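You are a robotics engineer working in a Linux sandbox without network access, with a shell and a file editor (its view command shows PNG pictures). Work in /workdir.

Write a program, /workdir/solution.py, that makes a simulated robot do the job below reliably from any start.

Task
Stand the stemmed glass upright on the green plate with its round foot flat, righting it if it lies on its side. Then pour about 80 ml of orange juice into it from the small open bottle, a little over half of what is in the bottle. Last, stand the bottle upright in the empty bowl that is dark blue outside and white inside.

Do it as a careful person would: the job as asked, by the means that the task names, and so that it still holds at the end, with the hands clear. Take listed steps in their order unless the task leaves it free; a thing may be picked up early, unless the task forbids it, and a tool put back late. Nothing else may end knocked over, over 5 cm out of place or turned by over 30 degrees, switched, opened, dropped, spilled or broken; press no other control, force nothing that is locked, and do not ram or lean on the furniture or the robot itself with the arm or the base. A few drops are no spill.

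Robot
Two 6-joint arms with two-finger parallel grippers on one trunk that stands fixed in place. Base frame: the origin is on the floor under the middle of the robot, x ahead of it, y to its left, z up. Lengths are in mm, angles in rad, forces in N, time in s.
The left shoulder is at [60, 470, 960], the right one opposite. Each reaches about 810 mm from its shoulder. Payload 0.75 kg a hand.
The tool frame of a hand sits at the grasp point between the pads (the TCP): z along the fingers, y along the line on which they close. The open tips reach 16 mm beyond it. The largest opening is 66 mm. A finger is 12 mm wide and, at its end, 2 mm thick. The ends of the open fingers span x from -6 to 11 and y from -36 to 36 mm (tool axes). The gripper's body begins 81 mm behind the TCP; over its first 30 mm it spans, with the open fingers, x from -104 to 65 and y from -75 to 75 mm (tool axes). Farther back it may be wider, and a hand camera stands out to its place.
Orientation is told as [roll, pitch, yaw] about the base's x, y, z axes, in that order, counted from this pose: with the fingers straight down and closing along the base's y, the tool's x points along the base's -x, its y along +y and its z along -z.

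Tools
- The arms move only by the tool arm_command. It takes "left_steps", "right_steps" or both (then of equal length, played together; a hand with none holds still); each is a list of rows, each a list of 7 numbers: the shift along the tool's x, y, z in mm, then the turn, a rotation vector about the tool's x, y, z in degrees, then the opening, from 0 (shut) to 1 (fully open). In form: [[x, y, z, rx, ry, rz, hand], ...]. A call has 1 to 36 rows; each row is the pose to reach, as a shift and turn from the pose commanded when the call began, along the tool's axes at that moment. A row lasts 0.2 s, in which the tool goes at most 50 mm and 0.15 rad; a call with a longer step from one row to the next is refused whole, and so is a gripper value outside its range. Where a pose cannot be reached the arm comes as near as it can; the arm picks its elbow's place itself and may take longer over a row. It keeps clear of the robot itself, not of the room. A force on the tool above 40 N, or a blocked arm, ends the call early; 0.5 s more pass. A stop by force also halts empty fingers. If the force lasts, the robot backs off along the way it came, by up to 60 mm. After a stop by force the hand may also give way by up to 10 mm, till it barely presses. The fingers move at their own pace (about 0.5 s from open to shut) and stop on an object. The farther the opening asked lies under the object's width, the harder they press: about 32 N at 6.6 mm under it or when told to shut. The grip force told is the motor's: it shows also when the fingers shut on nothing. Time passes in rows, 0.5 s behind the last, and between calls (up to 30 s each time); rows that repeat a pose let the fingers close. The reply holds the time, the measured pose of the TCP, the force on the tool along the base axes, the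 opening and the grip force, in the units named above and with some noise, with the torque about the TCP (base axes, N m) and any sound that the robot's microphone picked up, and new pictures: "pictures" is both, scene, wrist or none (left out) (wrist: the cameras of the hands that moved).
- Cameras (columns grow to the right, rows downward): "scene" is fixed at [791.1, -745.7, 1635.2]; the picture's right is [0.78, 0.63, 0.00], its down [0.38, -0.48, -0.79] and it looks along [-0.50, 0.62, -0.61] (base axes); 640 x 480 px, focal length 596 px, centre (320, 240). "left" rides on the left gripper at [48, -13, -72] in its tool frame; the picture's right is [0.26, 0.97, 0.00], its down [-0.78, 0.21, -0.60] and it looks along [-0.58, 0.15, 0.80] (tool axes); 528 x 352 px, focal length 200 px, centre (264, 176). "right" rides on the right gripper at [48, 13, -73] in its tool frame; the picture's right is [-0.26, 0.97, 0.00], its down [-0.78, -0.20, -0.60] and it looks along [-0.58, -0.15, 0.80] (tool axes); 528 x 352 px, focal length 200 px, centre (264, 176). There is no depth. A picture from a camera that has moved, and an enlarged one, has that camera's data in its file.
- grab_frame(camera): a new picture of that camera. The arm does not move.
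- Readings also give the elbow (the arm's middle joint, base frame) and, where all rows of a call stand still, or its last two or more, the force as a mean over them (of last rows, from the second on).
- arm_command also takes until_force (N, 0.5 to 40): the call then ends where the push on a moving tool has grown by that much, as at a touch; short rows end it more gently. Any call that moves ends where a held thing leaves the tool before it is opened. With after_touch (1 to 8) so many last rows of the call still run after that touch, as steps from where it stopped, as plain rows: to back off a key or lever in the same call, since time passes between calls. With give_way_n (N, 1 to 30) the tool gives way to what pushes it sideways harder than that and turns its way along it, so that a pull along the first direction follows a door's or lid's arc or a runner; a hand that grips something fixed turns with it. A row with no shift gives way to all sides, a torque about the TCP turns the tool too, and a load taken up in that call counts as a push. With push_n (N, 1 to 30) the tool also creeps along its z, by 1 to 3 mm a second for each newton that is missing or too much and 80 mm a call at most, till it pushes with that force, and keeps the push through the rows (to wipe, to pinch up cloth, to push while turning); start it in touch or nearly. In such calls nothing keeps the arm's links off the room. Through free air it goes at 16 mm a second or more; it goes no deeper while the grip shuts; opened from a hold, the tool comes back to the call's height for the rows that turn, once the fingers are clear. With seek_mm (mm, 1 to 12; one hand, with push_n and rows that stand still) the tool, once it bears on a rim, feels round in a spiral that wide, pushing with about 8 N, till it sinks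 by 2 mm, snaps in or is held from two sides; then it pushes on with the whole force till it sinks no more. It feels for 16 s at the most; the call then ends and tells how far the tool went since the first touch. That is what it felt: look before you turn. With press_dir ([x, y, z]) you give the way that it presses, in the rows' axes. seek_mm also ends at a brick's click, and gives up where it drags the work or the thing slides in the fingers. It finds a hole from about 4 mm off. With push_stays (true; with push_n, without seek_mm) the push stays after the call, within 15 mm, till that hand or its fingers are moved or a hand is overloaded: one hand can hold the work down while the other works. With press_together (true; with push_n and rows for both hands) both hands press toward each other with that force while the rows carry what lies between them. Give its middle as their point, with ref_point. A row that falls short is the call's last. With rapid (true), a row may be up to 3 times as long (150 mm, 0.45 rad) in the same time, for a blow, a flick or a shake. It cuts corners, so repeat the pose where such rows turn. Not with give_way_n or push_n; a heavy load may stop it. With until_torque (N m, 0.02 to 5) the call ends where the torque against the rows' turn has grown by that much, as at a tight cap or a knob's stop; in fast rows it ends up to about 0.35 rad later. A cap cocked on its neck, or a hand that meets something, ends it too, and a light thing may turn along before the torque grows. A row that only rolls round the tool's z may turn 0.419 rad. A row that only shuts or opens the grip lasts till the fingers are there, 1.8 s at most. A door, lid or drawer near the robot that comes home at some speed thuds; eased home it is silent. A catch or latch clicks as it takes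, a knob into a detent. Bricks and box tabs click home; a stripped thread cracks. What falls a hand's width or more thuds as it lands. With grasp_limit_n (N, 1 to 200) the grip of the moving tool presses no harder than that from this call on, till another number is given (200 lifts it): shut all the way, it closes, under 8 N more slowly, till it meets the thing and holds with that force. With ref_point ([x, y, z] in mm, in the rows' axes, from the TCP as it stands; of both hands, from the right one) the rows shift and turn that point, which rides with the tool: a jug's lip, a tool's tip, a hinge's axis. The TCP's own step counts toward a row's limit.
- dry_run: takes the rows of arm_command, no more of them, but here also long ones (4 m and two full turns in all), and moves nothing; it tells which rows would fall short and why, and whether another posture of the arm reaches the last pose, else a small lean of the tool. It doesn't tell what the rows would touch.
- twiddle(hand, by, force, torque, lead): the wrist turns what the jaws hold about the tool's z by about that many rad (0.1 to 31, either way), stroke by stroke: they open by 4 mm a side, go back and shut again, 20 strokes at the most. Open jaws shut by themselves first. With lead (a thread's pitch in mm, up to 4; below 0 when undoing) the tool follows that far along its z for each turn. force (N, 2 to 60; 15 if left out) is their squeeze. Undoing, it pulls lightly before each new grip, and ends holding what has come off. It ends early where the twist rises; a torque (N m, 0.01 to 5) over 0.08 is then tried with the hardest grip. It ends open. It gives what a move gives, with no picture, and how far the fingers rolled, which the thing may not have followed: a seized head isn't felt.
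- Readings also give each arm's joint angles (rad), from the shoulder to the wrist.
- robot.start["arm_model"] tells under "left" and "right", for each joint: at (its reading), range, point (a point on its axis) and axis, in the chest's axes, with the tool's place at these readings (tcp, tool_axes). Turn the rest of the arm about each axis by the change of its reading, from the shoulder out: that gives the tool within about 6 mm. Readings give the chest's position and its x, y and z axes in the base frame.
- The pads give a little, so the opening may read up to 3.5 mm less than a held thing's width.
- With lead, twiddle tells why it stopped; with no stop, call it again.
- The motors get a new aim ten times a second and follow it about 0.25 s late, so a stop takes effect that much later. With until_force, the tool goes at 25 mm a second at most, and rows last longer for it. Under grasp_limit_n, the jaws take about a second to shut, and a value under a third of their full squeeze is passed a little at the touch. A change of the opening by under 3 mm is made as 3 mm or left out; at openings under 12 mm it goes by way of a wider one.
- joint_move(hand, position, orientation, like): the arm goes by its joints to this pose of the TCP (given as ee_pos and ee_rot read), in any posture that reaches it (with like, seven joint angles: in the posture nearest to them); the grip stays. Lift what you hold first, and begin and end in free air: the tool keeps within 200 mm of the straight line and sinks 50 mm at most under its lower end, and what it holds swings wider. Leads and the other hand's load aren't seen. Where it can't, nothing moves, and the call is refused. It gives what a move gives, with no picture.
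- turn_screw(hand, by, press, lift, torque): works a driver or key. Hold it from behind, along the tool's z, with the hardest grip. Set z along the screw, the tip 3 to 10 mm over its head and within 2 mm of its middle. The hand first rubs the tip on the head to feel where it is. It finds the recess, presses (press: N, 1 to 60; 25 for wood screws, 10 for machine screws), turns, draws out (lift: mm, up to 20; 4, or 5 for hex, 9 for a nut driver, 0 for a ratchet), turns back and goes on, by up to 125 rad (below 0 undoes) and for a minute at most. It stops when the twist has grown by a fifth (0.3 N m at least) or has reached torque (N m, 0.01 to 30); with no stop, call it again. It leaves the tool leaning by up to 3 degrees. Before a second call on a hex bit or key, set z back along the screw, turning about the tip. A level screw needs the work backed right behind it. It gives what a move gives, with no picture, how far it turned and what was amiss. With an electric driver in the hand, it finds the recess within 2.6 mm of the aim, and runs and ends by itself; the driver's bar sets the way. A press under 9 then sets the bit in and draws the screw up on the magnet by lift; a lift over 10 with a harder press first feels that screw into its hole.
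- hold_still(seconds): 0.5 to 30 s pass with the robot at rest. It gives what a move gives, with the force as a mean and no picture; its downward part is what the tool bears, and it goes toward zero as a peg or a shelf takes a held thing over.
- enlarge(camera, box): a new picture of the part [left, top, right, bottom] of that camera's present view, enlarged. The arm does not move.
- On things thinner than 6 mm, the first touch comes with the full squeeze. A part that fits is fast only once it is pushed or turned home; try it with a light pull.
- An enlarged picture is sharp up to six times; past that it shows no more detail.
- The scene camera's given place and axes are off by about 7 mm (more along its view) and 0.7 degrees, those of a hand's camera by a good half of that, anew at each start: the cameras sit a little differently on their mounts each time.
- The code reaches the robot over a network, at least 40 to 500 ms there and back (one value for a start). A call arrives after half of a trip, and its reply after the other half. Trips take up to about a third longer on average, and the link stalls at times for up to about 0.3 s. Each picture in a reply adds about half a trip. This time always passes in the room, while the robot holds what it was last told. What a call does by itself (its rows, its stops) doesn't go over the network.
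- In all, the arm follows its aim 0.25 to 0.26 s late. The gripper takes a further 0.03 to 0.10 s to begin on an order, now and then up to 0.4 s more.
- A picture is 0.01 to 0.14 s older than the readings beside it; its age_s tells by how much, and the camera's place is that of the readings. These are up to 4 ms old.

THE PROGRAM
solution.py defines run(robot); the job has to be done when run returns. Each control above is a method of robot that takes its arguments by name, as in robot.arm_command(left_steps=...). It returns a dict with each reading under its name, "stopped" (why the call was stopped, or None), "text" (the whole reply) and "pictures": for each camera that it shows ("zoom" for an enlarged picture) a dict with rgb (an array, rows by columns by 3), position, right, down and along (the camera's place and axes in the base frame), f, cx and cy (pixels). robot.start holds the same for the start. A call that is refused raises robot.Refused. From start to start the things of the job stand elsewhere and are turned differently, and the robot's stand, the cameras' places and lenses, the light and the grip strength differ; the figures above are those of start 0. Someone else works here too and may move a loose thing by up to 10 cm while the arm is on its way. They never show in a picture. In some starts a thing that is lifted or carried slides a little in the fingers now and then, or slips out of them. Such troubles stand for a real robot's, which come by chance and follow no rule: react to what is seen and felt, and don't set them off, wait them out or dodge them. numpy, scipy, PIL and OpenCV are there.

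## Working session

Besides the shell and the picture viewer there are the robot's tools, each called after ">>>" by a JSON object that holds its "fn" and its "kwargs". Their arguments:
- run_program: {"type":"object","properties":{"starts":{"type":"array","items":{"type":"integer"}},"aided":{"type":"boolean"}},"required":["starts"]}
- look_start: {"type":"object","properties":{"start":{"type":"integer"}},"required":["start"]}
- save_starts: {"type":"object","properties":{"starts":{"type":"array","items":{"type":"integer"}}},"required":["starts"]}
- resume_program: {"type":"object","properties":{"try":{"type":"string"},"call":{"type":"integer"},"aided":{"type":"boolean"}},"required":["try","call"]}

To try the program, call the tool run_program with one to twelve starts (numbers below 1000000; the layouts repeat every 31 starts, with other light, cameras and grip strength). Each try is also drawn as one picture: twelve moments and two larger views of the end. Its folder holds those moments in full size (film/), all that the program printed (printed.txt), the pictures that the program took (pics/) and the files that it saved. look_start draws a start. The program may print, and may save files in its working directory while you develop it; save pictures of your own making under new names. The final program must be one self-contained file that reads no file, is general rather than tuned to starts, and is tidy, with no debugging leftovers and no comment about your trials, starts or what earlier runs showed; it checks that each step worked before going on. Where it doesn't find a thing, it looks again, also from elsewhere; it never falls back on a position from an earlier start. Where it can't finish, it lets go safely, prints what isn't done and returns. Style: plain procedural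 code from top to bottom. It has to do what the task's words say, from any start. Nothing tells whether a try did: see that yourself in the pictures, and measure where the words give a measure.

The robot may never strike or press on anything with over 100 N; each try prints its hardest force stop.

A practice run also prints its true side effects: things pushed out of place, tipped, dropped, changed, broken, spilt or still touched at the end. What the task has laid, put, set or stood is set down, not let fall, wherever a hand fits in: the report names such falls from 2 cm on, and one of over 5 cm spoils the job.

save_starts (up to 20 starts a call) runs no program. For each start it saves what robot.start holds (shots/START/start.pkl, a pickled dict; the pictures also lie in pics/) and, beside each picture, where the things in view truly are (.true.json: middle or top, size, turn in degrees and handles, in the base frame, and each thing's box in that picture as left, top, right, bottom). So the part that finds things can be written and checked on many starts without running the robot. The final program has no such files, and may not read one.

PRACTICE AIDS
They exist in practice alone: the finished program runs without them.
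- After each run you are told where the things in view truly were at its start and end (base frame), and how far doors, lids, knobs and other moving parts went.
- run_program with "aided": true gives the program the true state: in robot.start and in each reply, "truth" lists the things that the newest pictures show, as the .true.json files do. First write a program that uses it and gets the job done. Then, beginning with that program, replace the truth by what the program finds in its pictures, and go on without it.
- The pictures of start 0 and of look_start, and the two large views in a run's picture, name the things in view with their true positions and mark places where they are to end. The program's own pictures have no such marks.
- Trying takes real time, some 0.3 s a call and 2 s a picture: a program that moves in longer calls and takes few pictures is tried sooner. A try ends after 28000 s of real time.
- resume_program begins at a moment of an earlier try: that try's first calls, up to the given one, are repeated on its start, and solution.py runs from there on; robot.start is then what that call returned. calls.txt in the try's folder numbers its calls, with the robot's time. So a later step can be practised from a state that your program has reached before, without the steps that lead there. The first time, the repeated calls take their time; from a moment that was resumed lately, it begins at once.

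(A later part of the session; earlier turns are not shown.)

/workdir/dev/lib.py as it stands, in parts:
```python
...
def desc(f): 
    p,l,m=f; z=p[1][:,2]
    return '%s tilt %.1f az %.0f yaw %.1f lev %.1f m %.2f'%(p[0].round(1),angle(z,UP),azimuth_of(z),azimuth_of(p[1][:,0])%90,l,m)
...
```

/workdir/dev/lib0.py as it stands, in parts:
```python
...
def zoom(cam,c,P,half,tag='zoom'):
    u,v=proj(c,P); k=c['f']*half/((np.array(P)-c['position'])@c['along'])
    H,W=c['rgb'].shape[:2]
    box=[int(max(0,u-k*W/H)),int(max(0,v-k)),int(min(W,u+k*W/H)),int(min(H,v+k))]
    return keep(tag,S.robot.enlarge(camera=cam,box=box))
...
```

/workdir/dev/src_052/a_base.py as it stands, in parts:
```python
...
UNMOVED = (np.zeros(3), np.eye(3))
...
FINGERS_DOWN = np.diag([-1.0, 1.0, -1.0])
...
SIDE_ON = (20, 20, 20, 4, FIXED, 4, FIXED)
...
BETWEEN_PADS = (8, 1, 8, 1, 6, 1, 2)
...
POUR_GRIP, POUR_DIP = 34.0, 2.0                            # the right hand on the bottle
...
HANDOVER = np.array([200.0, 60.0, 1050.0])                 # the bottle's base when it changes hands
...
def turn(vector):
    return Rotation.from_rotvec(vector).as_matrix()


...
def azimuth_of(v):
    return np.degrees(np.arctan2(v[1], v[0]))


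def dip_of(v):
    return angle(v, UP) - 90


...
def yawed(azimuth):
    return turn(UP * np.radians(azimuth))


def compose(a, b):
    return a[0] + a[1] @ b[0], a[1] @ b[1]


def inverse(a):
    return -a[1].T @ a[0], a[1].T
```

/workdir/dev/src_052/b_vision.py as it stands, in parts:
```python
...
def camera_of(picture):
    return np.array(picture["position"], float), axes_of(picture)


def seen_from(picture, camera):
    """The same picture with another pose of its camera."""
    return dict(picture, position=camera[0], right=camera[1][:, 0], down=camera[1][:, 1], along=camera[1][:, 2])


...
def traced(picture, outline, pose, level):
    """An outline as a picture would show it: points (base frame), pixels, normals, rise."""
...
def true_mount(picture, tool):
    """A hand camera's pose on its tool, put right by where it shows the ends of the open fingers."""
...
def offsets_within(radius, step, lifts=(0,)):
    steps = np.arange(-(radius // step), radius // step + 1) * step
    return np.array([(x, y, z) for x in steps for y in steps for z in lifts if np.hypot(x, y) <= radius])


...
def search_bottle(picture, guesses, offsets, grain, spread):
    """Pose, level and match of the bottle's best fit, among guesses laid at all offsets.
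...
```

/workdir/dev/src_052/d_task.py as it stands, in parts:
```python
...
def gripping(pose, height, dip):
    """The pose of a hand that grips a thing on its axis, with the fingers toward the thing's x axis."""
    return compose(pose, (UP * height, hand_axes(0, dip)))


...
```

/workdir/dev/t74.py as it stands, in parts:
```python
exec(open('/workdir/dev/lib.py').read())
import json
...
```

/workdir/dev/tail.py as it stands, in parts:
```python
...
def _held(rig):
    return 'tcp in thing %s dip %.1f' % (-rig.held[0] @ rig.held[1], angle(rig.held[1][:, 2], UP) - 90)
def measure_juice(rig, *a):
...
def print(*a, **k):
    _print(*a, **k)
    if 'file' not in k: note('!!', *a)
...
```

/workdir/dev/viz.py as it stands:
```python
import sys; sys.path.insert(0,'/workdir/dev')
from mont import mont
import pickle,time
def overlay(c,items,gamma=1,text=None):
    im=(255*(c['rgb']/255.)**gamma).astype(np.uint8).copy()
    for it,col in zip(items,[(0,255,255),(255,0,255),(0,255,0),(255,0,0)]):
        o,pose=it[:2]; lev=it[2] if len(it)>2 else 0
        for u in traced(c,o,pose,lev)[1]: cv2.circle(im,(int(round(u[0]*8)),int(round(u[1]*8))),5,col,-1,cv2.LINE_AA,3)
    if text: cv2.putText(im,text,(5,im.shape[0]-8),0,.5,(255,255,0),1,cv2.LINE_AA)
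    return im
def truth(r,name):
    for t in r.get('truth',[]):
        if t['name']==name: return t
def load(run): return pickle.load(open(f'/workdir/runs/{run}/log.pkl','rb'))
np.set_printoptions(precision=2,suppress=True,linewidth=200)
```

View /workdir/dev/v.png

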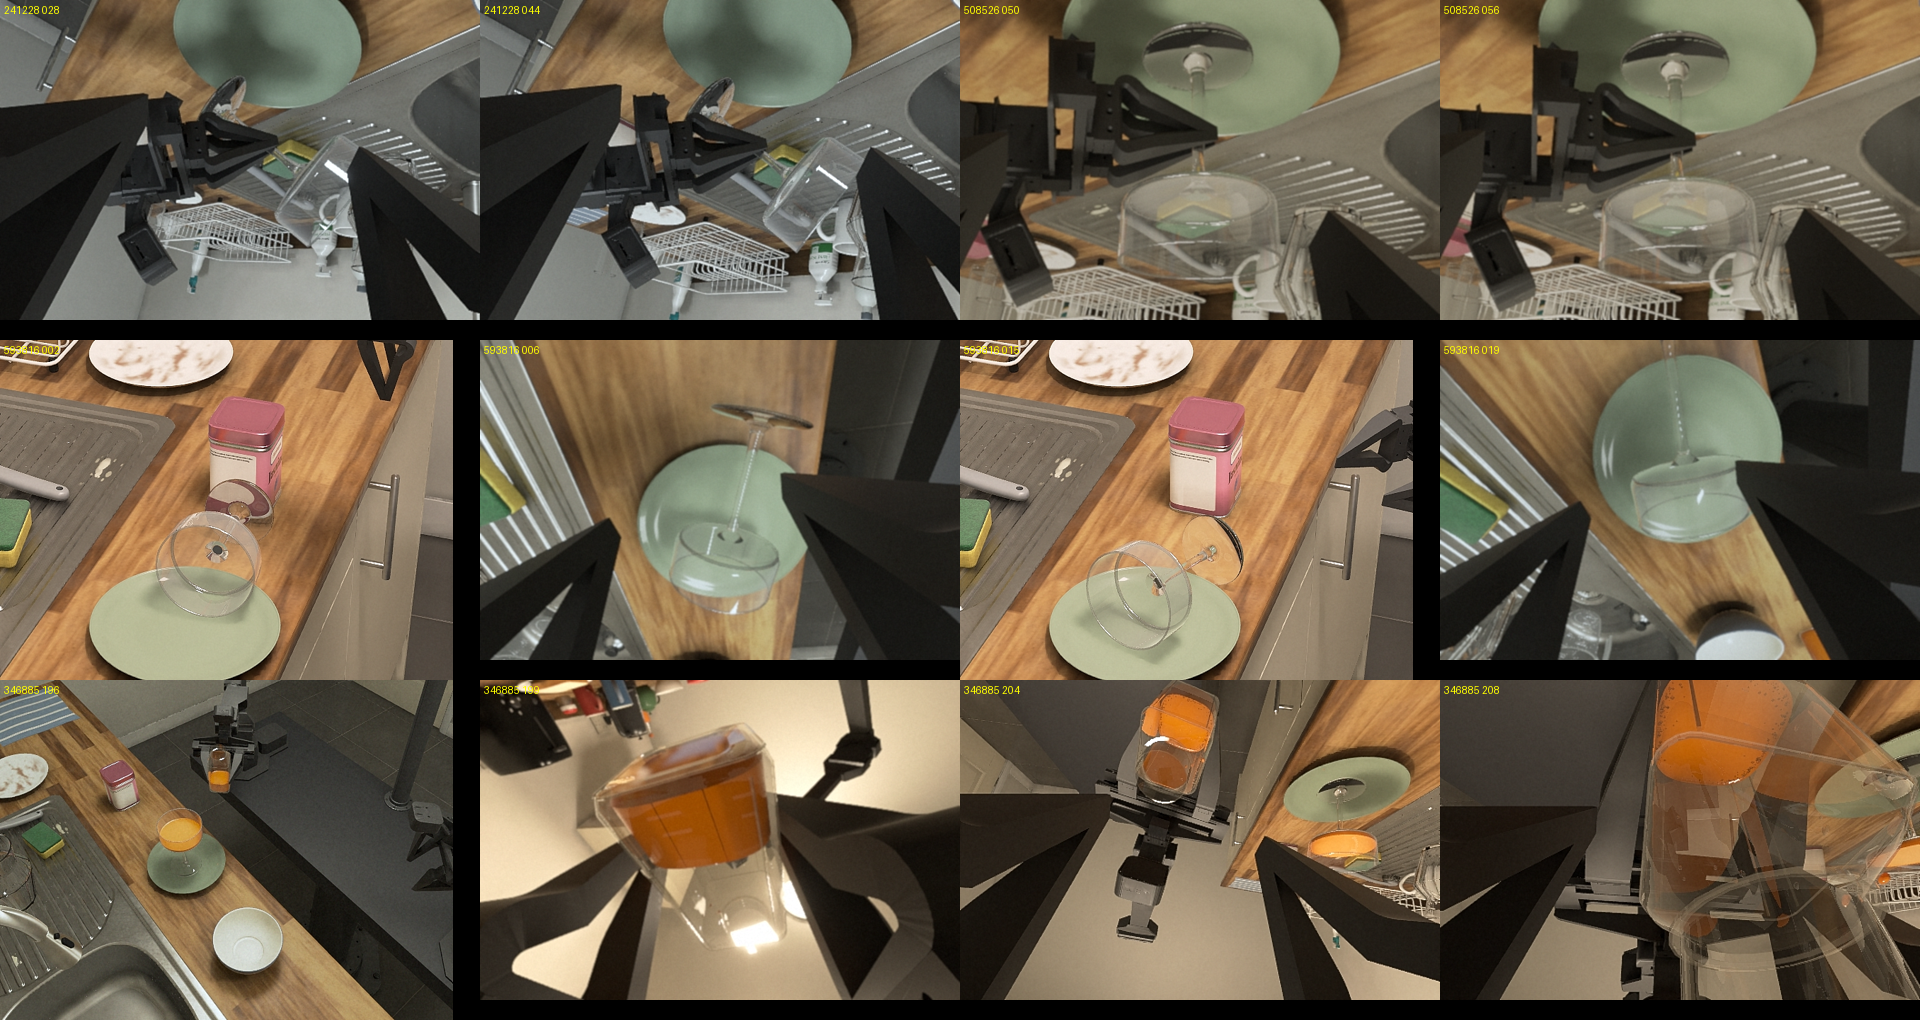

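```bash
cd /workdir; cat src/b_vision.py; sed -n 110,190p src/a_base.py; cat runs/053_start346885/pics/204_zoom.json; cat dev/lib.py | head -40
```

```text
# ---------------------------------------------------------------- pictures

def axes_of(picture):
    return np.column_stack([picture["right"], picture["down"], picture["along"]])


def camera_of(picture):
    return np.array(picture["position"], float), axes_of(picture)


def seen_from(picture, camera):
    """The same picture with another pose of its camera."""
    return dict(picture, position=camera[0], right=camera[1][:, 0], down=camera[1][:, 1], along=camera[1][:, 2])


def sight_axes(picture, point):
    """The level way along the line of sight to a point, the one across it, and the vertical."""
    return yawed(azimuth_of(point - picture["position"]))


def project(picture, points):
    local = (points - picture["position"]) @ axes_of(picture)
    return local[..., :2] / np.maximum(local[..., 2:], 1.0) * picture["f"] + [picture["cx"] - 0.5, picture["cy"] - 0.5]


def pixels_per_mm(picture, point):
    return picture["f"] / max((point - picture["position"]) @ picture["along"], 1.0)


def in_picture(picture, pixels, margin=2):
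    rows, columns = picture["rgb"].shape[:2]
    return (pixels >= margin).all(-1) & (pixels < [columns - margin, rows - margin]).all(-1)


def sample(image, pixels):
    grid = pixels.reshape(len(pixels), -1, 2).astype(np.float32)
    values = cv2.remap(image, grid, None, cv2.INTER_LINEAR, borderMode=cv2.BORDER_REPLICATE)
    return values.reshape(pixels.shape[:-1] + (-1,))


def log_colours(picture, blur=0.8):
    return np.log(cv2.GaussianBlur(picture["rgb"].astype(np.float32), (0, 0), blur) + 10)


def ramp(values, low, high):
    return np.clip((values - low) / (high - low), 0, 1)


def orangeness(picture):
    """How much each pixel looks like juice. Below the horizon it has to outdo the wooden counter."""
    red, green, blue = cv2.split(log_colours(picture))
    rows, columns = np.indices(red.shape)
    rays = unit(np.dstack([columns - picture["cx"], rows - picture["cy"], np.full(red.shape, picture["f"])]))
    below = ramp(rays @ axes_of(picture)[2], -0.1, -0.3).astype(np.float32)
    hue = ramp(red - green, 0.1 + 0.1 * below, 0.25 + 0.15 * below) * ramp(red - green, 1.25, 1.05)
    return ramp(red - blue, 0.4, 0.65 + 0.95 * below) * hue * ramp(red, 4.15, 4.45)


def greenness(picture):
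    red, green, blue = cv2.split(log_colours(picture))
    return ramp(green - red, -0.12, -0.04) * ramp(2 * green - red - blue, 0.04, 0.14) * ramp(green, 3.7, 4.1)


def whiteness(picture):
    red, green, blue = cv2.split(log_colours(picture))
    return ramp(np.abs(red - blue), 0.6, 0.4) * ramp(2 * green - red - blue, 0.3, 0.2) * ramp(blue, 4.3, 4.8)


# ---------------------------------------------------------------- outlines
# An outline takes the camera's place and the vertical (both in the thing's frame) and the juice
# level. It gives points, their tangents, and how far each point rises with the level.

def ring(radius, height, count):
    a = np.linspace(0, 2 * np.pi, count, endpoint=False)
    out = np.column_stack([np.cos(a), np.sin(a), np.zeros(count)])
    return out * radius + UP * height, np.cross(UP, out), np.zeros(count)


def flanks(eye, low, high, count):
    """The two lines along which a round wall is seen from the side; low and high: radius, height."""
    aside = np.degrees(np.arccos(min(low[0] / max(np.hypot(*eye[:2]), 1e-6), 1.0)))
    points = [heading(azimuth_of(eye) + sign * aside) * radius + UP * z
              for sign in (-1, 1) for radius, z in np.linspace(low, high, count)]
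    return np.array(points), np.tile(UP, (2 * count, 1)), np.zeros(2 * count)


def joined(*parts):
    return tuple(np.concatenate(field) for field in zip(*parts))


def glass_parts(eye):
    foot, base, rim = GLASS_RINGS
    return ring(*foot, 48), flanks(eye, *STEM, 14), ring(*base, 60), joined(ring(*rim, 60), flanks(eye, *GLASS_WALL, 6))


def glass_outline(eye, up, level):
    return joined(*glass_parts(eye))


def juice_section(count):
    a = np.linspace(0, 2 * np.pi, count, endpoint=False)
    ray = np.column_stack([np.cos(a), np.sin(a), np.zeros(count)])
    points = JUICE_HALF_WIDTH * ray / (np.abs(ray) ** JUICE_POWER).sum(1, keepdims=True) ** (1 / JUICE_POWER)
    return points, unit(np.sign(ray) * np.abs(ray) ** (JUICE_POWER - 1))


def bottle_section():
    a, b = BOTTLE_HALF_WIDTH, BOTTLE_HALF_WIDTH - BOTTLE_CHAMFER
    side = np.array([(a, y, 0) for y in np.linspace(-b, b, 12)] + [((a + b) / 2, (a + b) / 2, 0)])
    out = np.array([(1, 0, 0)] * 12 + [unit((1, 1, 0))])
    quarters = [yawed(k * 90).T for k in range(4)]
    return np.vstack([side @ q for q in quarters]), np.vstack([out @ q for q in quarters])


def column(eye, section, normals, bevel, tops, rises):
    """What shows of an upright column: its flanks, its top edge, and both edges of the bevel at its base.

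    bevel: how far the floor is set in, its height, and the height at which the wall begins.
    """
    inset, low, high = bevel
    floor, knee, top = section - inset * normals + UP * low, section + UP * high, section + np.outer(tops, UP)
    wall_shows = ((eye - section) * normals).sum(1) > 0
    bevel_shows = ((eye - knee) * (normals * (high - low) - UP * inset)).sum(1) > 0
    from_below = low - eye[2] > 0.05 * np.hypot(*eye[:2])
    edges = ((floor, bevel_shows | (from_below & ~wall_shows), 0.0), (knee, wall_shows, 0.0),
             (top, wall_shows | (eye[2] > tops.mean() + 15), rises))
    parts = [(edge[shows], unit(np.roll(edge, -1, 0) - np.roll(edge, 1, 0))[shows], np.full(shows.sum(), rise))
             for edge, shows, rise in edges]
    aside = np.cross(section - eye, eye)[:, 2] / np.linalg.norm((section - eye)[:, :2], axis=1)
    for i in (aside.argmin(), aside.argmax()):
        parts.append((np.linspace(knee[i], top[i], 20)[2:-2], np.tile(UP, (16, 1)), np.zeros(16)))
    return joined(*parts)


def bottle_outline(eye, up, level):
    """The bottle, about upright, with its juice. From low down its body hides its neck."""
    (wall, wall_normals), (juice, juice_normals) = bottle_section(), juice_section(88)
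    neck = [ring(*BOTTLE_NECK, 30), ring(*BOTTLE_MOUTH, 30)] if eye[2] > BOTTLE_HEIGHT / 2 else []
    return joined(column(eye, wall, wall_normals, (0, 2, 2), np.full(len(wall), BOTTLE_SHOULDER), 0.0),
                  column(eye, juice, juice_normals, JUICE_BEVEL, level - juice @ up / up[2], 1.0), *neck)


def fingers_outline(eye, up, level):
    """The ends of the open fingers as their hand's camera sees them, in the tool's frame."""
    parts = []
    for corners in (FINGER_END, FINGER_END * [1, -1, 1]):
        for a, b, count in zip(corners, corners[1:], (16, 8, 16)):
            parts.append((np.linspace(a, b, count + 2)[1:-1], np.tile(unit(b - a), (count, 1)), np.zeros(count)))
    return joined(*parts)


def traced(picture, outline, pose, level):
    """An outline as a picture would show it: points (base frame), pixels, normals, rise."""
    position, axes = pose
    points, tangents, rise = outline((picture["position"] - position) @ axes, axes[2], level)
    points = position + points @ axes.T
    pixels = project(picture, points)
    along = project(picture, points + 0.1 * tangents @ axes.T) - pixels
    normals = unit(along[:, ::-1] * [-1, 1] + 1e-9)
    seen = in_picture(picture, pixels)
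    return points[seen], pixels[seen], normals[seen], rise[seen], len(seen)


def share_in_view(picture, outline, pose, level):
    points, *_, count = traced(picture, outline, pose, level)
    return len(points) / count


def edge_profiles(image, pixels, normals, reach):
    """The image's values and the strength of edges along an outline, at whole pixels to both sides of it."""
    across = np.arange(-reach - 3, reach + 4)[None, :, None, None] * normals[:, None, None]
    along = np.arange(-3, 4, 1.5)[None, None, :, None] * (normals[:, ::-1] * [-1, 1])[:, None, None]
    values = sample(image, pixels[:, None, None] + across + along).mean(2)
    energy = (np.diff(values, axis=1) ** 2).mean(2)
    weights = (0.07, 0.17, 0.26, 0.26, 0.17, 0.07)
    return values[:, 3:-3], np.sqrt(sum(w * energy[:, k:k + 2 * reach + 1] for k, w in enumerate(weights)))


def fit_outline(picture, image, outline, pose, spread, reach, level=0.0, faint=0.02):
    """Moves a thing till its outline lies on the image's edges.

    Gives pose, level and the share of the outline that has an edge under it.
    """
    position, axes = pose
    sight = sight_axes(picture, position)
    ways = block_diag(sight, sight, 1)
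    weight = ways / (np.array(spread, float) * [1, 1, 1, *np.radians([1, 1, 1]), 1]) ** 2 @ ways.T
    pivot = outline(UP * 1e3 + 500, UP, level)[0].mean(0) * UP
    strayed = np.zeros(7)
    scale = pixels_per_mm(picture, position + axes @ pivot)
    for width in np.geomspace(max(reach * scale, 2.5), 1.5, 14):
        points, pixels, normals, rise, _ = traced(picture, outline, (position, axes), level)
        if len(points) < 12:
            return (position, axes), level, 0.0
        span = int(2 * width) + 1
        offsets = np.arange(-span, span + 1)
        strength = edge_profiles(image, pixels, normals, span)[1]
        peaks = (strength[:, 1:-1] >= strength[:, :-2]) & (strength[:, 1:-1] > strength[:, 2:])
        merit = np.pad(peaks, ((0, 0), (1, 1))) * strength ** 2 / (strength ** 2 + faint ** 2)
        best = np.clip((merit * np.exp(-0.5 * (offsets / width) ** 2)).argmax(1), 1, 2 * span - 1)
        index = np.arange(len(points))
        before, peak, after = (strength[index, best + k] for k in (-1, 0, 1))
        miss = offsets[best] + np.clip(0.5 * (before - after) / np.minimum(before - 2 * peak + after, -1e-9), -1, 1)
        centre = position + axes @ pivot
        slope = np.column_stack([((project(picture, points + 0.01 * e) - pixels) * normals).sum(1) * 100 for e in np.eye(3)])
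        jacobian = np.column_stack([slope, np.cross(points - centre, slope), slope @ axes[:, 2] * rise])
        step = np.zeros(7)
        for softness in (1.0, 0.5, 0.35):
            trust = merit[index, best] / (1 + ((miss - jacobian @ step) / (softness * width + 0.3)) ** 2)
            trust /= (0.5 * width + 0.5) ** 2
            step = np.linalg.solve(jacobian.T * trust @ jacobian + weight, jacobian.T * trust @ miss - weight @ strayed)
        strayed += step
        axes = turn(step[3:6]) @ axes
        position = centre + step[:3] - axes @ pivot
        level += step[6]
    count = traced(picture, outline, (position, axes), level)[4]
    return (position, axes), level, (merit[index, best] * np.exp(-0.5 * (miss / 1.2) ** 2)).sum() / count


# ---------------------------------------------------------------- finding things

def true_mount(picture, tool):
    """A hand camera's pose on its tool, put right by where it shows the ends of the open fingers."""
    mount = compose(inverse(tool), camera_of(picture))
    red = log_colours(picture)[..., 0]
    darkness = ramp(red - np.percentile(red, 20), 0.7, 0.4).astype(np.float32)
    spread = (4, 4, 4, 0.1, 0.1, 0.1, 1)
    fingers, _, match = fit_outline(seen_from(picture, mount), darkness, fingers_outline, UNMOVED, spread, 8, faint=0.08)
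    return compose(inverse(fingers), mount) if match > 0.55 else mount


def edge_directions(picture, blur):
    """Per pixel, the direction across the edges near it, as a vector at the doubled angle.

    What a pixel shares with its wider surroundings, such as the grain of wood, is taken out.
    """
    image = log_colours(picture)
    image -= cv2.GaussianBlur(image, (0, 0), 3)
    gx, gy = (cv2.Sobel(image, cv2.CV_32F, a, 1 - a, scale=1 / 8) for a in (1, 0))
    xx, yy, xy = (cv2.GaussianBlur(v.mean(2), (0, 0), 1.2) for v in (gx * gx, gy * gy, gx * gy))
    field = np.dstack([xx - yy, 2 * xy]) / (xx + yy + 3 * np.median(xx + yy))[..., None]
    return cv2.GaussianBlur(field, (0, 0), blur) - cv2.GaussianBlur(field, (0, 0), 4 * blur)


def offsets_within(radius, step, lifts=(0,)):
    steps = np.arange(-(radius // step), radius // step + 1) * step
    return np.array([(x, y, z) for x in steps for y in steps for z in lifts if np.hypot(x, y) <= radius])


def sample_shifted(picture, image, points, offsets):
    """An image's values at points (base frame), for each of many offsets of them."""
    camera = axes_of(picture)
    local = ((points - picture["position"]) @ camera).astype(np.float32) + (offsets @ camera).astype(np.float32)[:, None]
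    pixels = local[..., :2] / np.maximum(local[..., 2:], 1) * np.float32(picture["f"])
    pixels += np.float32([picture["cx"] - 0.5, picture["cy"] - 0.5])
    return np.concatenate([cv2.remap(image, pixels[i:i + 30000], None, cv2.INTER_LINEAR) for i in range(0, len(pixels), 30000)])


def likeliest(guesses, offsets, grain, score, count):
    """Of all guesses (pose, level) at all offsets, those that score best and differ from each other."""
    found = []
    for pose, level in guesses:
        scores = score(pose, level)
        for _ in range(max(2, count // len(guesses))):
            best = scores.argmax()
            found.append((scores[best], (pose[0] + offsets[best], pose[1]), level))
            scores[np.linalg.norm(offsets - offsets[best], axis=1) < 3 * grain] = -np.inf
    return [f[1:] for f in sorted(found, key=lambda f: -f[0])[:count]]


def edge_agreement(picture, field, outline, pose, level, offsets):
    """How well the picture's edges run along an outline, at each offset."""
    points, tangents, _ = outline((picture["position"] - pose[0]) @ pose[1], pose[1][2], level)
    points, tangents = pose[0] + points[::2] @ pose[1].T, tangents[::2] @ pose[1].T
    along = project(picture, points + 0.1 * tangents) - project(picture, points)
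    doubled = 2 * np.arctan2(along[:, 0], -along[:, 1])
    values = sample_shifted(picture, field, points, offsets)
    return (values[..., 0] @ np.cos(doubled) + values[..., 1] @ np.sin(doubled)) / len(points)


def glass_match(picture, image, pose):
    """How clearly the glass shows at a pose, by its three weakest parts.

    Its edges stand out from what lies beside them, and it looks much the same on both their sides.
    """
    matches = []
    for part in glass_parts((picture["position"] - pose[0]) @ pose[1]):
        _, pixels, normals, _, count = traced(picture, lambda *_: part, pose, 0)
        if len(pixels) == 0:
            matches.append(0.0)
            continue
        values, strength = edge_profiles(image, pixels, normals, 14)
        beside = (strength[:, :10] + strength[:, -10:]).mean(1) / 2 + 0.005
        step = np.sqrt(((values[:, 7:11] - values[:, -11:-7]).mean(1) ** 2).mean(1))
        standing_out = np.clip(np.log(strength[:, 13:16].max(1) / beside + 1e-6) / 0.8, -0.25, 1)
        matches.append((standing_out * ramp(step, 0.4, 0.2)).sum() / count)
    return np.mean(sorted(matches)[:3])


def search_glass(picture, guesses, offsets, grain, spread):
    """Pose, level and match of the glass's best fit, among guesses laid at all offsets."""
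    field = edge_directions(picture, max(grain / 2 * pixels_per_mm(picture, guesses[0][0][0]), 0.8))
    starts = likeliest(guesses, offsets, grain, lambda p, l: edge_agreement(picture, field, glass_outline, p, l, offsets), 16)
    image = log_colours(picture)
    fits = [fit_outline(picture, image, glass_outline, pose, spread, grain, level)[:2] for pose, level in starts]
    return max(((pose, level, glass_match(picture, image, pose)) for pose, level in fits), key=lambda fit: fit[2])


def juice_contrast(picture, colour, pose, level, offsets, margin):
    """How much more orange it is within the juice's silhouette than around it, at each offset."""
    section = juice_section(40)[0]
    body = pose[0] + np.vstack([section + UP * JUICE_BEVEL[1], section + UP * level]) @ pose[1].T
    hull = body[cv2.convexHull(project(picture, body).astype(np.float32), returnPoints=False)[:, 0]]
    hull = np.vstack([hull, hull[:1]])
    way = np.concatenate([[0], np.cumsum(np.linalg.norm(np.diff(project(picture, hull), axis=0), axis=1))])
    edge = np.column_stack([np.interp(np.linspace(0, way[-1], 48, endpoint=False), way, c) for c in hull.T])
    outward = unit(np.cross(np.roll(edge, -1, 0) - np.roll(edge, 1, 0), edge - picture["position"]))
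    outward *= np.sign(((edge - edge.mean(0)) * outward).sum())
    inside = np.vstack([edge - margin * outward, (edge[::4] + edge.mean(0)) / 2])
    means = [sample_shifted(picture, colour, points, offsets).mean(1) for points in (inside, edge + margin * outward)]
    return means[0] - means[1]


def search_bottle(picture, guesses, offsets, grain, spread):
    """Pose, level and match of the bottle's best fit, among guesses laid at all offsets.

    Up to a point, a fit is not put behind another for what lies beyond the picture's border.
    """
    blur = max(grain / 2 * pixels_per_mm(picture, guesses[0][0][0]), 0.8)
    image, colour, field = log_colours(picture), orangeness(picture), edge_directions(picture, blur)
    blurred = cv2.GaussianBlur(colour, (0, 0), blur)

    def score(pose, level):
        edges = edge_agreement(picture, field, bottle_outline, pose, level, offsets)
        return juice_contrast(picture, blurred, pose, level, offsets, grain) + 1.5 * edges

    fits = []
    for pose, level in likeliest(guesses, offsets, grain, score, 10):
        pose, level, match = fit_outline(picture, image, bottle_outline, pose, spread, grain, level, 0.03)
        fits.append((pose, level, match + juice_contrast(picture, colour, pose, level, np.zeros((1, 3)), 3)[0] / 2))
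    return max(fits, key=lambda fit: fit[2] / max(share_in_view(picture, bottle_outline, *fit[:2]), 0.7))


def search_juice(picture, guesses, offsets, grain, spread):
    """Like search_bottle, for a view from a little above: the level is put where the juice's bright surface ends all round."""
    (position, axes), _, match = search_bottle(picture, guesses, offsets, grain, spread)
    section, normals = juice_section(88)
    away = normals @ unit((position - picture["position"]) @ axes * [1, 1, 0])
    rim = position + (section - np.outer(section @ axes[2] / axes[2, 2], UP)) @ axes.T
    yellowness = cv2.GaussianBlur(picture["rgb"] @ np.float32([1, 1, -1]), (0, 0), 0.8)
    levels = np.arange(8, BOTTLE_SHOULDER, 0.2)
    within, beyond = (sum(sample_shifted(picture, yellowness, rim + np.outer(np.sign(away), UP) * side * gap,
                                         np.outer(levels, axes[:, 2])) for gap in (0.7, 1.4, 2.1)) for side in (-1, 1))
    return (position, axes), levels[((within - beyond) @ np.abs(away)).argmax()], match


def dish_contrast(picture, colour, radius, centres):
    """How much more of a colour there is in a level disc than around it, for each of many centres."""
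    inside = np.vstack([ring(radius * share, 0, count)[0] for share, count in ((0.25, 6), (0.55, 12), (0.85, 18))])
    means = [sample_shifted(picture, colour, centres[0] + points, centres - centres[0]).mean(1)
             for points in (inside, ring(radius * 1.25, 0, 24)[0])]
    return means[0] - means[1]


def find_dish(picture, dish, around, within, slack):
    """Pose of the plate or the bowl within some mm of a place, or None. slack: the camera's error in degrees."""
    def outline(*_):
        return ring(*dish.rim, 120)

    (radius, height), colour, image = dish.rim, dish.colour(picture), log_colours(picture)
    standing, spread = (np.array([around[0], around[1], COUNTER]), np.eye(3)), (25, 25, 20, slack, slack, 1, 1)
    wide, near = offsets_within(within, radius / 8), offsets_within(36, 4, range(-24, 25, 8))
    spots = likeliest([(standing, 0)], wide, radius / 3,
                      lambda p, _: dish_contrast(picture, colour, radius, p[0] + UP * height + wide), 4)
    best, most = None, 0.0
    for spot, _ in spots:
        if dish_contrast(picture, colour, radius, spot[0][None] + UP * height)[0] < 0.2:
            continue
        field = edge_directions(picture, max(2 * pixels_per_mm(picture, spot[0]), 0.8))
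        starts = likeliest([(spot, 0)], near, 4, lambda p, l: edge_agreement(picture, field, outline, p, l, near), 4)
        for start, _ in [fit_outline(picture, colour, outline, spot, spread, 18, faint=0.05)[:2]] + starts:
            pose, _, match = fit_outline(picture, image, outline, start, spread, 6, faint=0.05)
            contrast = dish_contrast(picture, colour, radius, pose[0][None] + pose[1][:, 2] * height)[0]
            filled = sample(colour, project(picture, pose[0] + ring(0.94 * radius, height, 60)[0] @ pose[1].T)).mean()
            if contrast > 0.2 and match > 0.45 and contrast * filled * match ** 3 > most:
                best, most = pose, contrast * filled * match ** 3
    return best


# The dishes: their colour inside, radius and height of the rim, height of the floor.
PLATE = SimpleNamespace(name="plate", colour=greenness, rim=(100.0, 19.0), floor=6.0)
BOWL = SimpleNamespace(name="bowl", colour=whiteness, rim=(75.0, 67.0), floor=8.0)

# What is carried: its width in the fingers, how far before the grasp a hand stops to look at it,
# its search, the least match that is believed, the spread of its fit.
GLASS = SimpleNamespace(name="glass", height=GLASS_HEIGHT, width=2 * STEM[0][0], stops=(70, 25),
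                        search=search_glass, match=0.09, spread=ANY_POSE)
BOTTLE = SimpleNamespace(name="bottle", height=BOTTLE_HEIGHT, width=2 * BOTTLE_HALF_WIDTH, stops=(85, 46),
                         search=search_bottle, match=0.4, spread=SIDE_ON)
JUICE = SimpleNamespace(name="juice", height=BOTTLE_HEIGHT, search=search_juice, match=0.4, spread=LEVEL_AT_REST)
    return angle(v, UP) - 90


def level_distance(a, b):
    return np.hypot(a[0] - b[0], a[1] - b[1])


def yawed(azimuth):
    return turn(UP * np.radians(azimuth))


def compose(a, b):
    return a[0] + a[1] @ b[0], a[1] @ b[1]


def inverse(a):
    return -a[1].T @ a[0], a[1].T

{"position": [232.7, 229.5, 1221.9], "right": [0.9837, -0.0509, -0.1724], "down": [0.1539, -0.2567, 0.9542], "along": [-0.0929, -0.9651, -0.2447], "f": 242.3, "cx": 250.1, "cy": 212.6, "age_s": 0.027}import sys,glob,pickle,time
sys.path.insert(0,'/workdir/dev')
exec(''.join(open(f).read() for f in sorted(glob.glob('/workdir/src/*.py'))))
exec(open('/workdir/dev/viz.py').read())
def fits(run): return [(m,r) for t,m,r in load(run) if t=='fit']
def show(items,cols=3,scale=1,out='/workdir/dev/v.png'): mont(items,out,cols,None,scale)
def desc(f): 
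    p,l,m=f; z=p[1][:,2]
    return '%s tilt %.1f az %.0f yaw %.1f lev %.1f m %.2f'%(p[0].round(1),angle(z,UP),azimuth_of(z),azimuth_of(p[1][:,0])%90,l,m)
def magnified(pic,box,k,gamma=.7):
    x0,y0,x1,y1=box
    rgb=cv2.resize((255*(pic['rgb'][y0:y1,x0:x1]/255)**gamma).astype(np.uint8),None,fx=k,fy=k,interpolation=cv2.INTER_CUBIC)
    return dict(pic,rgb=rgb,f=pic['f']*k,cx=(pic['cx']-x0)*k,cy=(pic['cy']-y0)*k)
def around(pic,outline,pose,level,size=640,pad=12):
    u=traced(pic,outline,pose,level)[1]; H,W=pic['rgb'].shape[:2]
    lo=np.maximum(u.min(0)-pad,0).astype(int); hi=np.minimum(u.max(0)+pad,[W,H]).astype(int)
    return magnified(pic,(*lo,*hi),size/(hi-lo).max())
def over(pic,outline,pose,level=0,size=640,text=None):
    c=around(pic,outline,pose,level,size); im=c['rgb'].copy()
    for u in traced(c,outline,pose,level)[1]: cv2.circle(im,(int(round(u[0]*8)),int(round(u[1]*8))),9,(0,255,255),-1,cv2.LINE_AA,3)
    if text: cv2.putText(im,text,(5,im.shape[0]-8),0,.5,(255,255,0),1,cv2.LINE_AA)
    return im
```

```bash
cd /workdir; cat > dev/t81.py <<'E'
exec(open('/workdir/dev/lib.py').read())
import json
from PIL import Image
np.set_printoptions(precision=1,suppress=True)
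def pic(run,n):
    j=json.load(open(f'/workdir/runs/{run}/pics/{n}_zoom.json')); j={k:(np.array(v) if isinstance(v,list) else v) for k,v in j.items()}
    j['rgb']=np.array(Image.open(f'/workdir/runs/{run}/pics/{n}_zoom.png').convert('RGB')); return j
run='053_start346885'; ims=[]
for n in ['204','208','212','220','225','236','239','244']:
    p=pic(run,n); print(n,p['position'],p['along'],p['f'])
    guess=(HANDOVER+[0,0,-20], yawed(-104.8))
    offs=offsets_within(72,6,np.arange(-72,73,6))
    f=search_bottle(p,[(guess,30)],offs,6,SIDE_ON); print('   ',desc(f))
    im=p['rgb'].copy()
    for u in traced(p,bottle_outline,f[0],f[1])[1]: cv2.circle(im,(int(u[0]),int(u[1])),1,(0,255,255),-1)
    cv2.putText(im,n,(5,15),0,.5,(255,255,0),1); ims.append(cv2.resize(im,(480,320)))
Image.fromarray(np.vstack([np.hstack(ims[:4]),np.hstack(ims[4:])])).save('/workdir/dev/v.png')
E
python dev/t81.py
```

```text
204 [ 232.7  229.5 1221.9] [-0.1 -1.  -0.2] 242.3
    [ 196.    78.3 1023.9] tilt 4.5 az 164 yaw 75.8 lev 30.0 m 0.55
208 [ 180.   155.3 1124.3] [-0.  -1.  -0.2] 268.7
    [ 188.6   52.4 1016. ] tilt 4.8 az -175 yaw 74.0 lev 30.0 m 0.51
212 [ 187.9  146.3 1118.8] [-0.1 -1.  -0.2] 245.1
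    [178.5  -5.9 959.5] tilt 3.0 az 175 yaw 74.6 lev 30.0 m 0.54
220 [ 192.2  158.7 1128.6] [-0.1 -1.  -0.2] 272.9
    [180.4  24.7 982.8] tilt 1.5 az 174 yaw 71.8 lev 30.0 m 0.49
225 [ 186.   150.4 1122. ] [-0.1 -1.  -0.2] 268.7
    [ 194.7   74.4 1021.9] tilt 1.3 az -170 yaw 77.2 lev 30.0 m 0.39
236 [ 798.4  512.9 1886.9] [-0.4 -0.5 -0.7] 660.2
    [243.1  20.4 973.4] tilt 3.4 az 133 yaw 80.3 lev 30.0 m 0.12
239 [ 168.6  -14.  1052.2] [0.4 0.9 0.2] 200.5
    [ 206.9   69.2 1037.7] tilt 0.5 az -20 yaw 76.7 lev 30.0 m 0.67
244 [ 231.3  232.3 1224.9] [-0.1 -1.  -0.2] 241.7
    [ 181.9   50.8 1013.3] tilt 0.7 az 163 yaw 71.7 lev 30.0 m 0.60
```

View /workdir/dev/v.png

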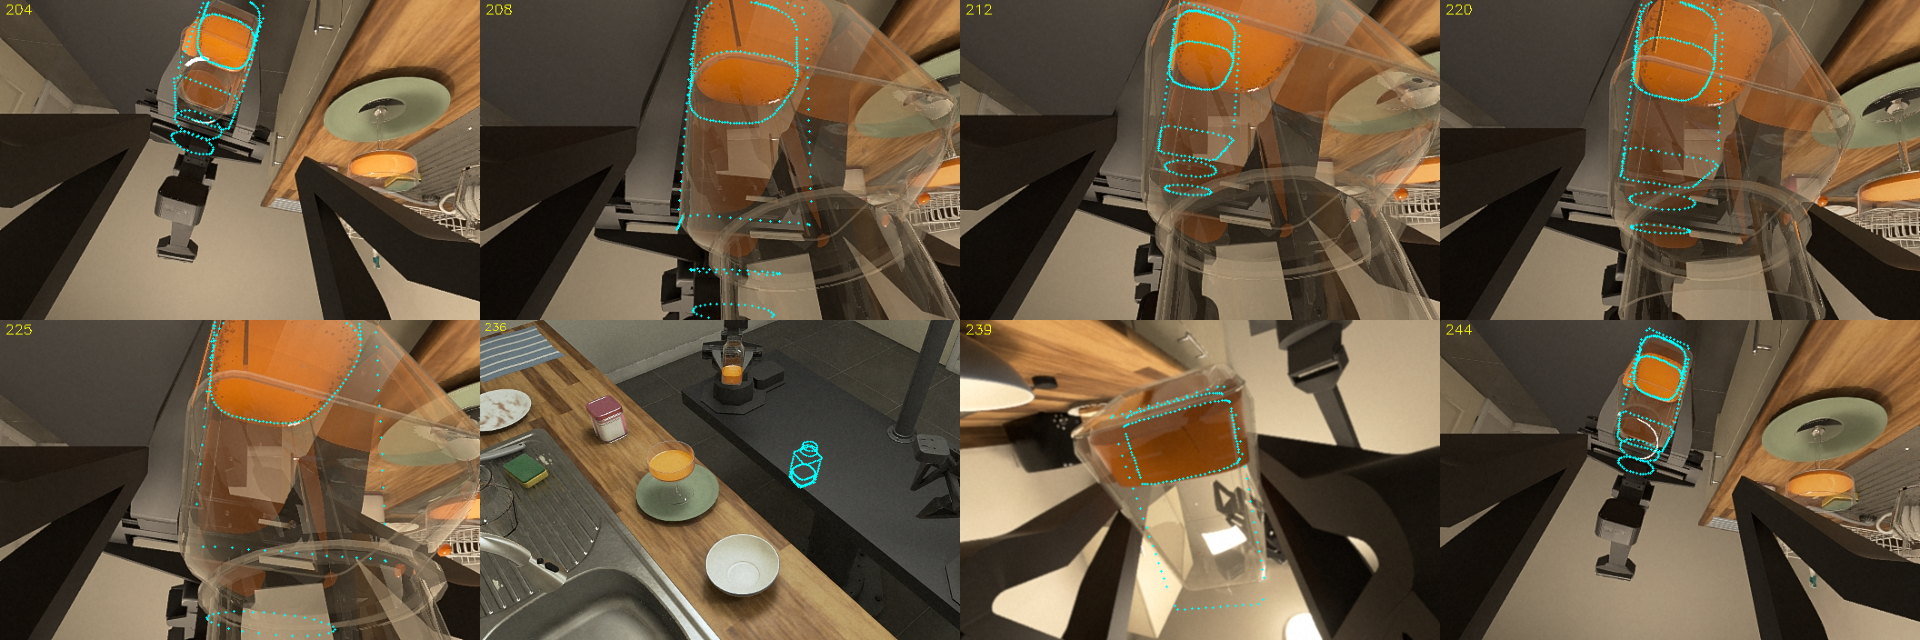

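```bash
cd /workdir; cat > dev/t82.py <<'E'
exec(open('/workdir/dev/lib.py').read())
import json,os
from PIL import Image
np.set_printoptions(precision=1,suppress=True)
def pic(run,n):
    j=json.load(open(f'/workdir/runs/{run}/pics/{n}.json')); j={k:(np.array(v) if isinstance(v,list) else v) for k,v in j.items()}
    j['rgb']=np.array(Image.open(f'/workdir/runs/{run}/pics/{n}.png').convert('RGB')); return j
run='053_start346885'; ims=[]
p0=pic(run,'000_right'); tool=(np.array([300.4,-470.5,1158.8]),Rotation.from_euler('xyz',[0,0.004,0]).as_matrix()@FINGERS_DOWN)
given=compose(inverse(tool),camera_of(p0)); mount=true_mount(p0,tool)
names=sorted(os.path.basename(f)[:-4] for f in glob.glob(f'/workdir/runs/{run}/pics/*zoom.png'))
for n in names:
    p=pic(run,n)
    if not 110<int(n[:3])<241 or p['position'][2]>1400: continue
    hand=compose(camera_of(p),inverse(given))
    if abs(dip_of(hand[1][:,2]))>35 or abs(azimuth_of(hand[1][:,2])-55)>45: continue
    p=seen_from(p,compose(hand,mount))
    held=inverse(gripping(UNMOVED,POUR_GRIP,POUR_DIP))
    lev={True:30}.get(int(n[:3])>175)
    if lev is None: continue
    res=[]
    for rng in (range(-24,25,6),range(-60,61,6)):
        g=[(compose((hand[0],hand[1]@turn([0,np.radians(a),0])),held),lev) for a in rng]
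        f=search_bottle(p,g,offsets_within(18,2)[:,[0,2,1]]@hand[1].T,2,BETWEEN_PADS)
        h=compose(inverse(hand),f[0]); print(n,'hand dip %.1f'%dip_of(hand[1][:,2]),hand[0],'tcp in thing',-h[0]@h[1],'dip %.1f'%dip_of(h[1][:,2]),'lev %.1f m %.2f'%f[1:])
        im=p['rgb'].copy()
        for u in traced(p,bottle_outline,f[0],f[1])[1]: cv2.circle(im,(int(u[0]),int(u[1])),1,(0,255,255),-1)
        cv2.putText(im,n,(5,15),0,.5,(0,0,255),1); res.append(cv2.resize(im,(480,320)))
    ims.append(np.vstack(res))
Image.fromarray(np.hstack(ims[-4:])).save('/workdir/dev/v.png')
E
python dev/t82.py
```

```text
191_zoom hand dip 5.1 [ 354.4 -174.6 1088.8] tcp in thing [ 1.2  0.3 38.3] dip -2.2 lev 30.1 m 0.88
191_zoom hand dip 5.1 [ 354.4 -174.6 1088.8] tcp in thing [ 1.2  0.3 38.3] dip -2.2 lev 30.1 m 0.88
199_zoom hand dip -1.8 [ 201.    58.9 1078.1] tcp in thing [ 7.5  0.3 30.6] dip 20.1 lev 31.2 m 0.75
199_zoom hand dip -1.8 [ 201.    58.9 1078.1] tcp in thing [ 7.5  0.3 30.6] dip 20.1 lev 31.2 m 0.75
239_zoom hand dip 21.2 [ 202.5   64.5 1070.5] tcp in thing [-13.7   1.8  31.5] dip 11.2 lev 31.2 m 0.73
239_zoom hand dip 21.2 [ 202.5   64.5 1070.5] tcp in thing [-13.7   1.8  31.5] dip 11.2 lev 31.2 m 0.73
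```

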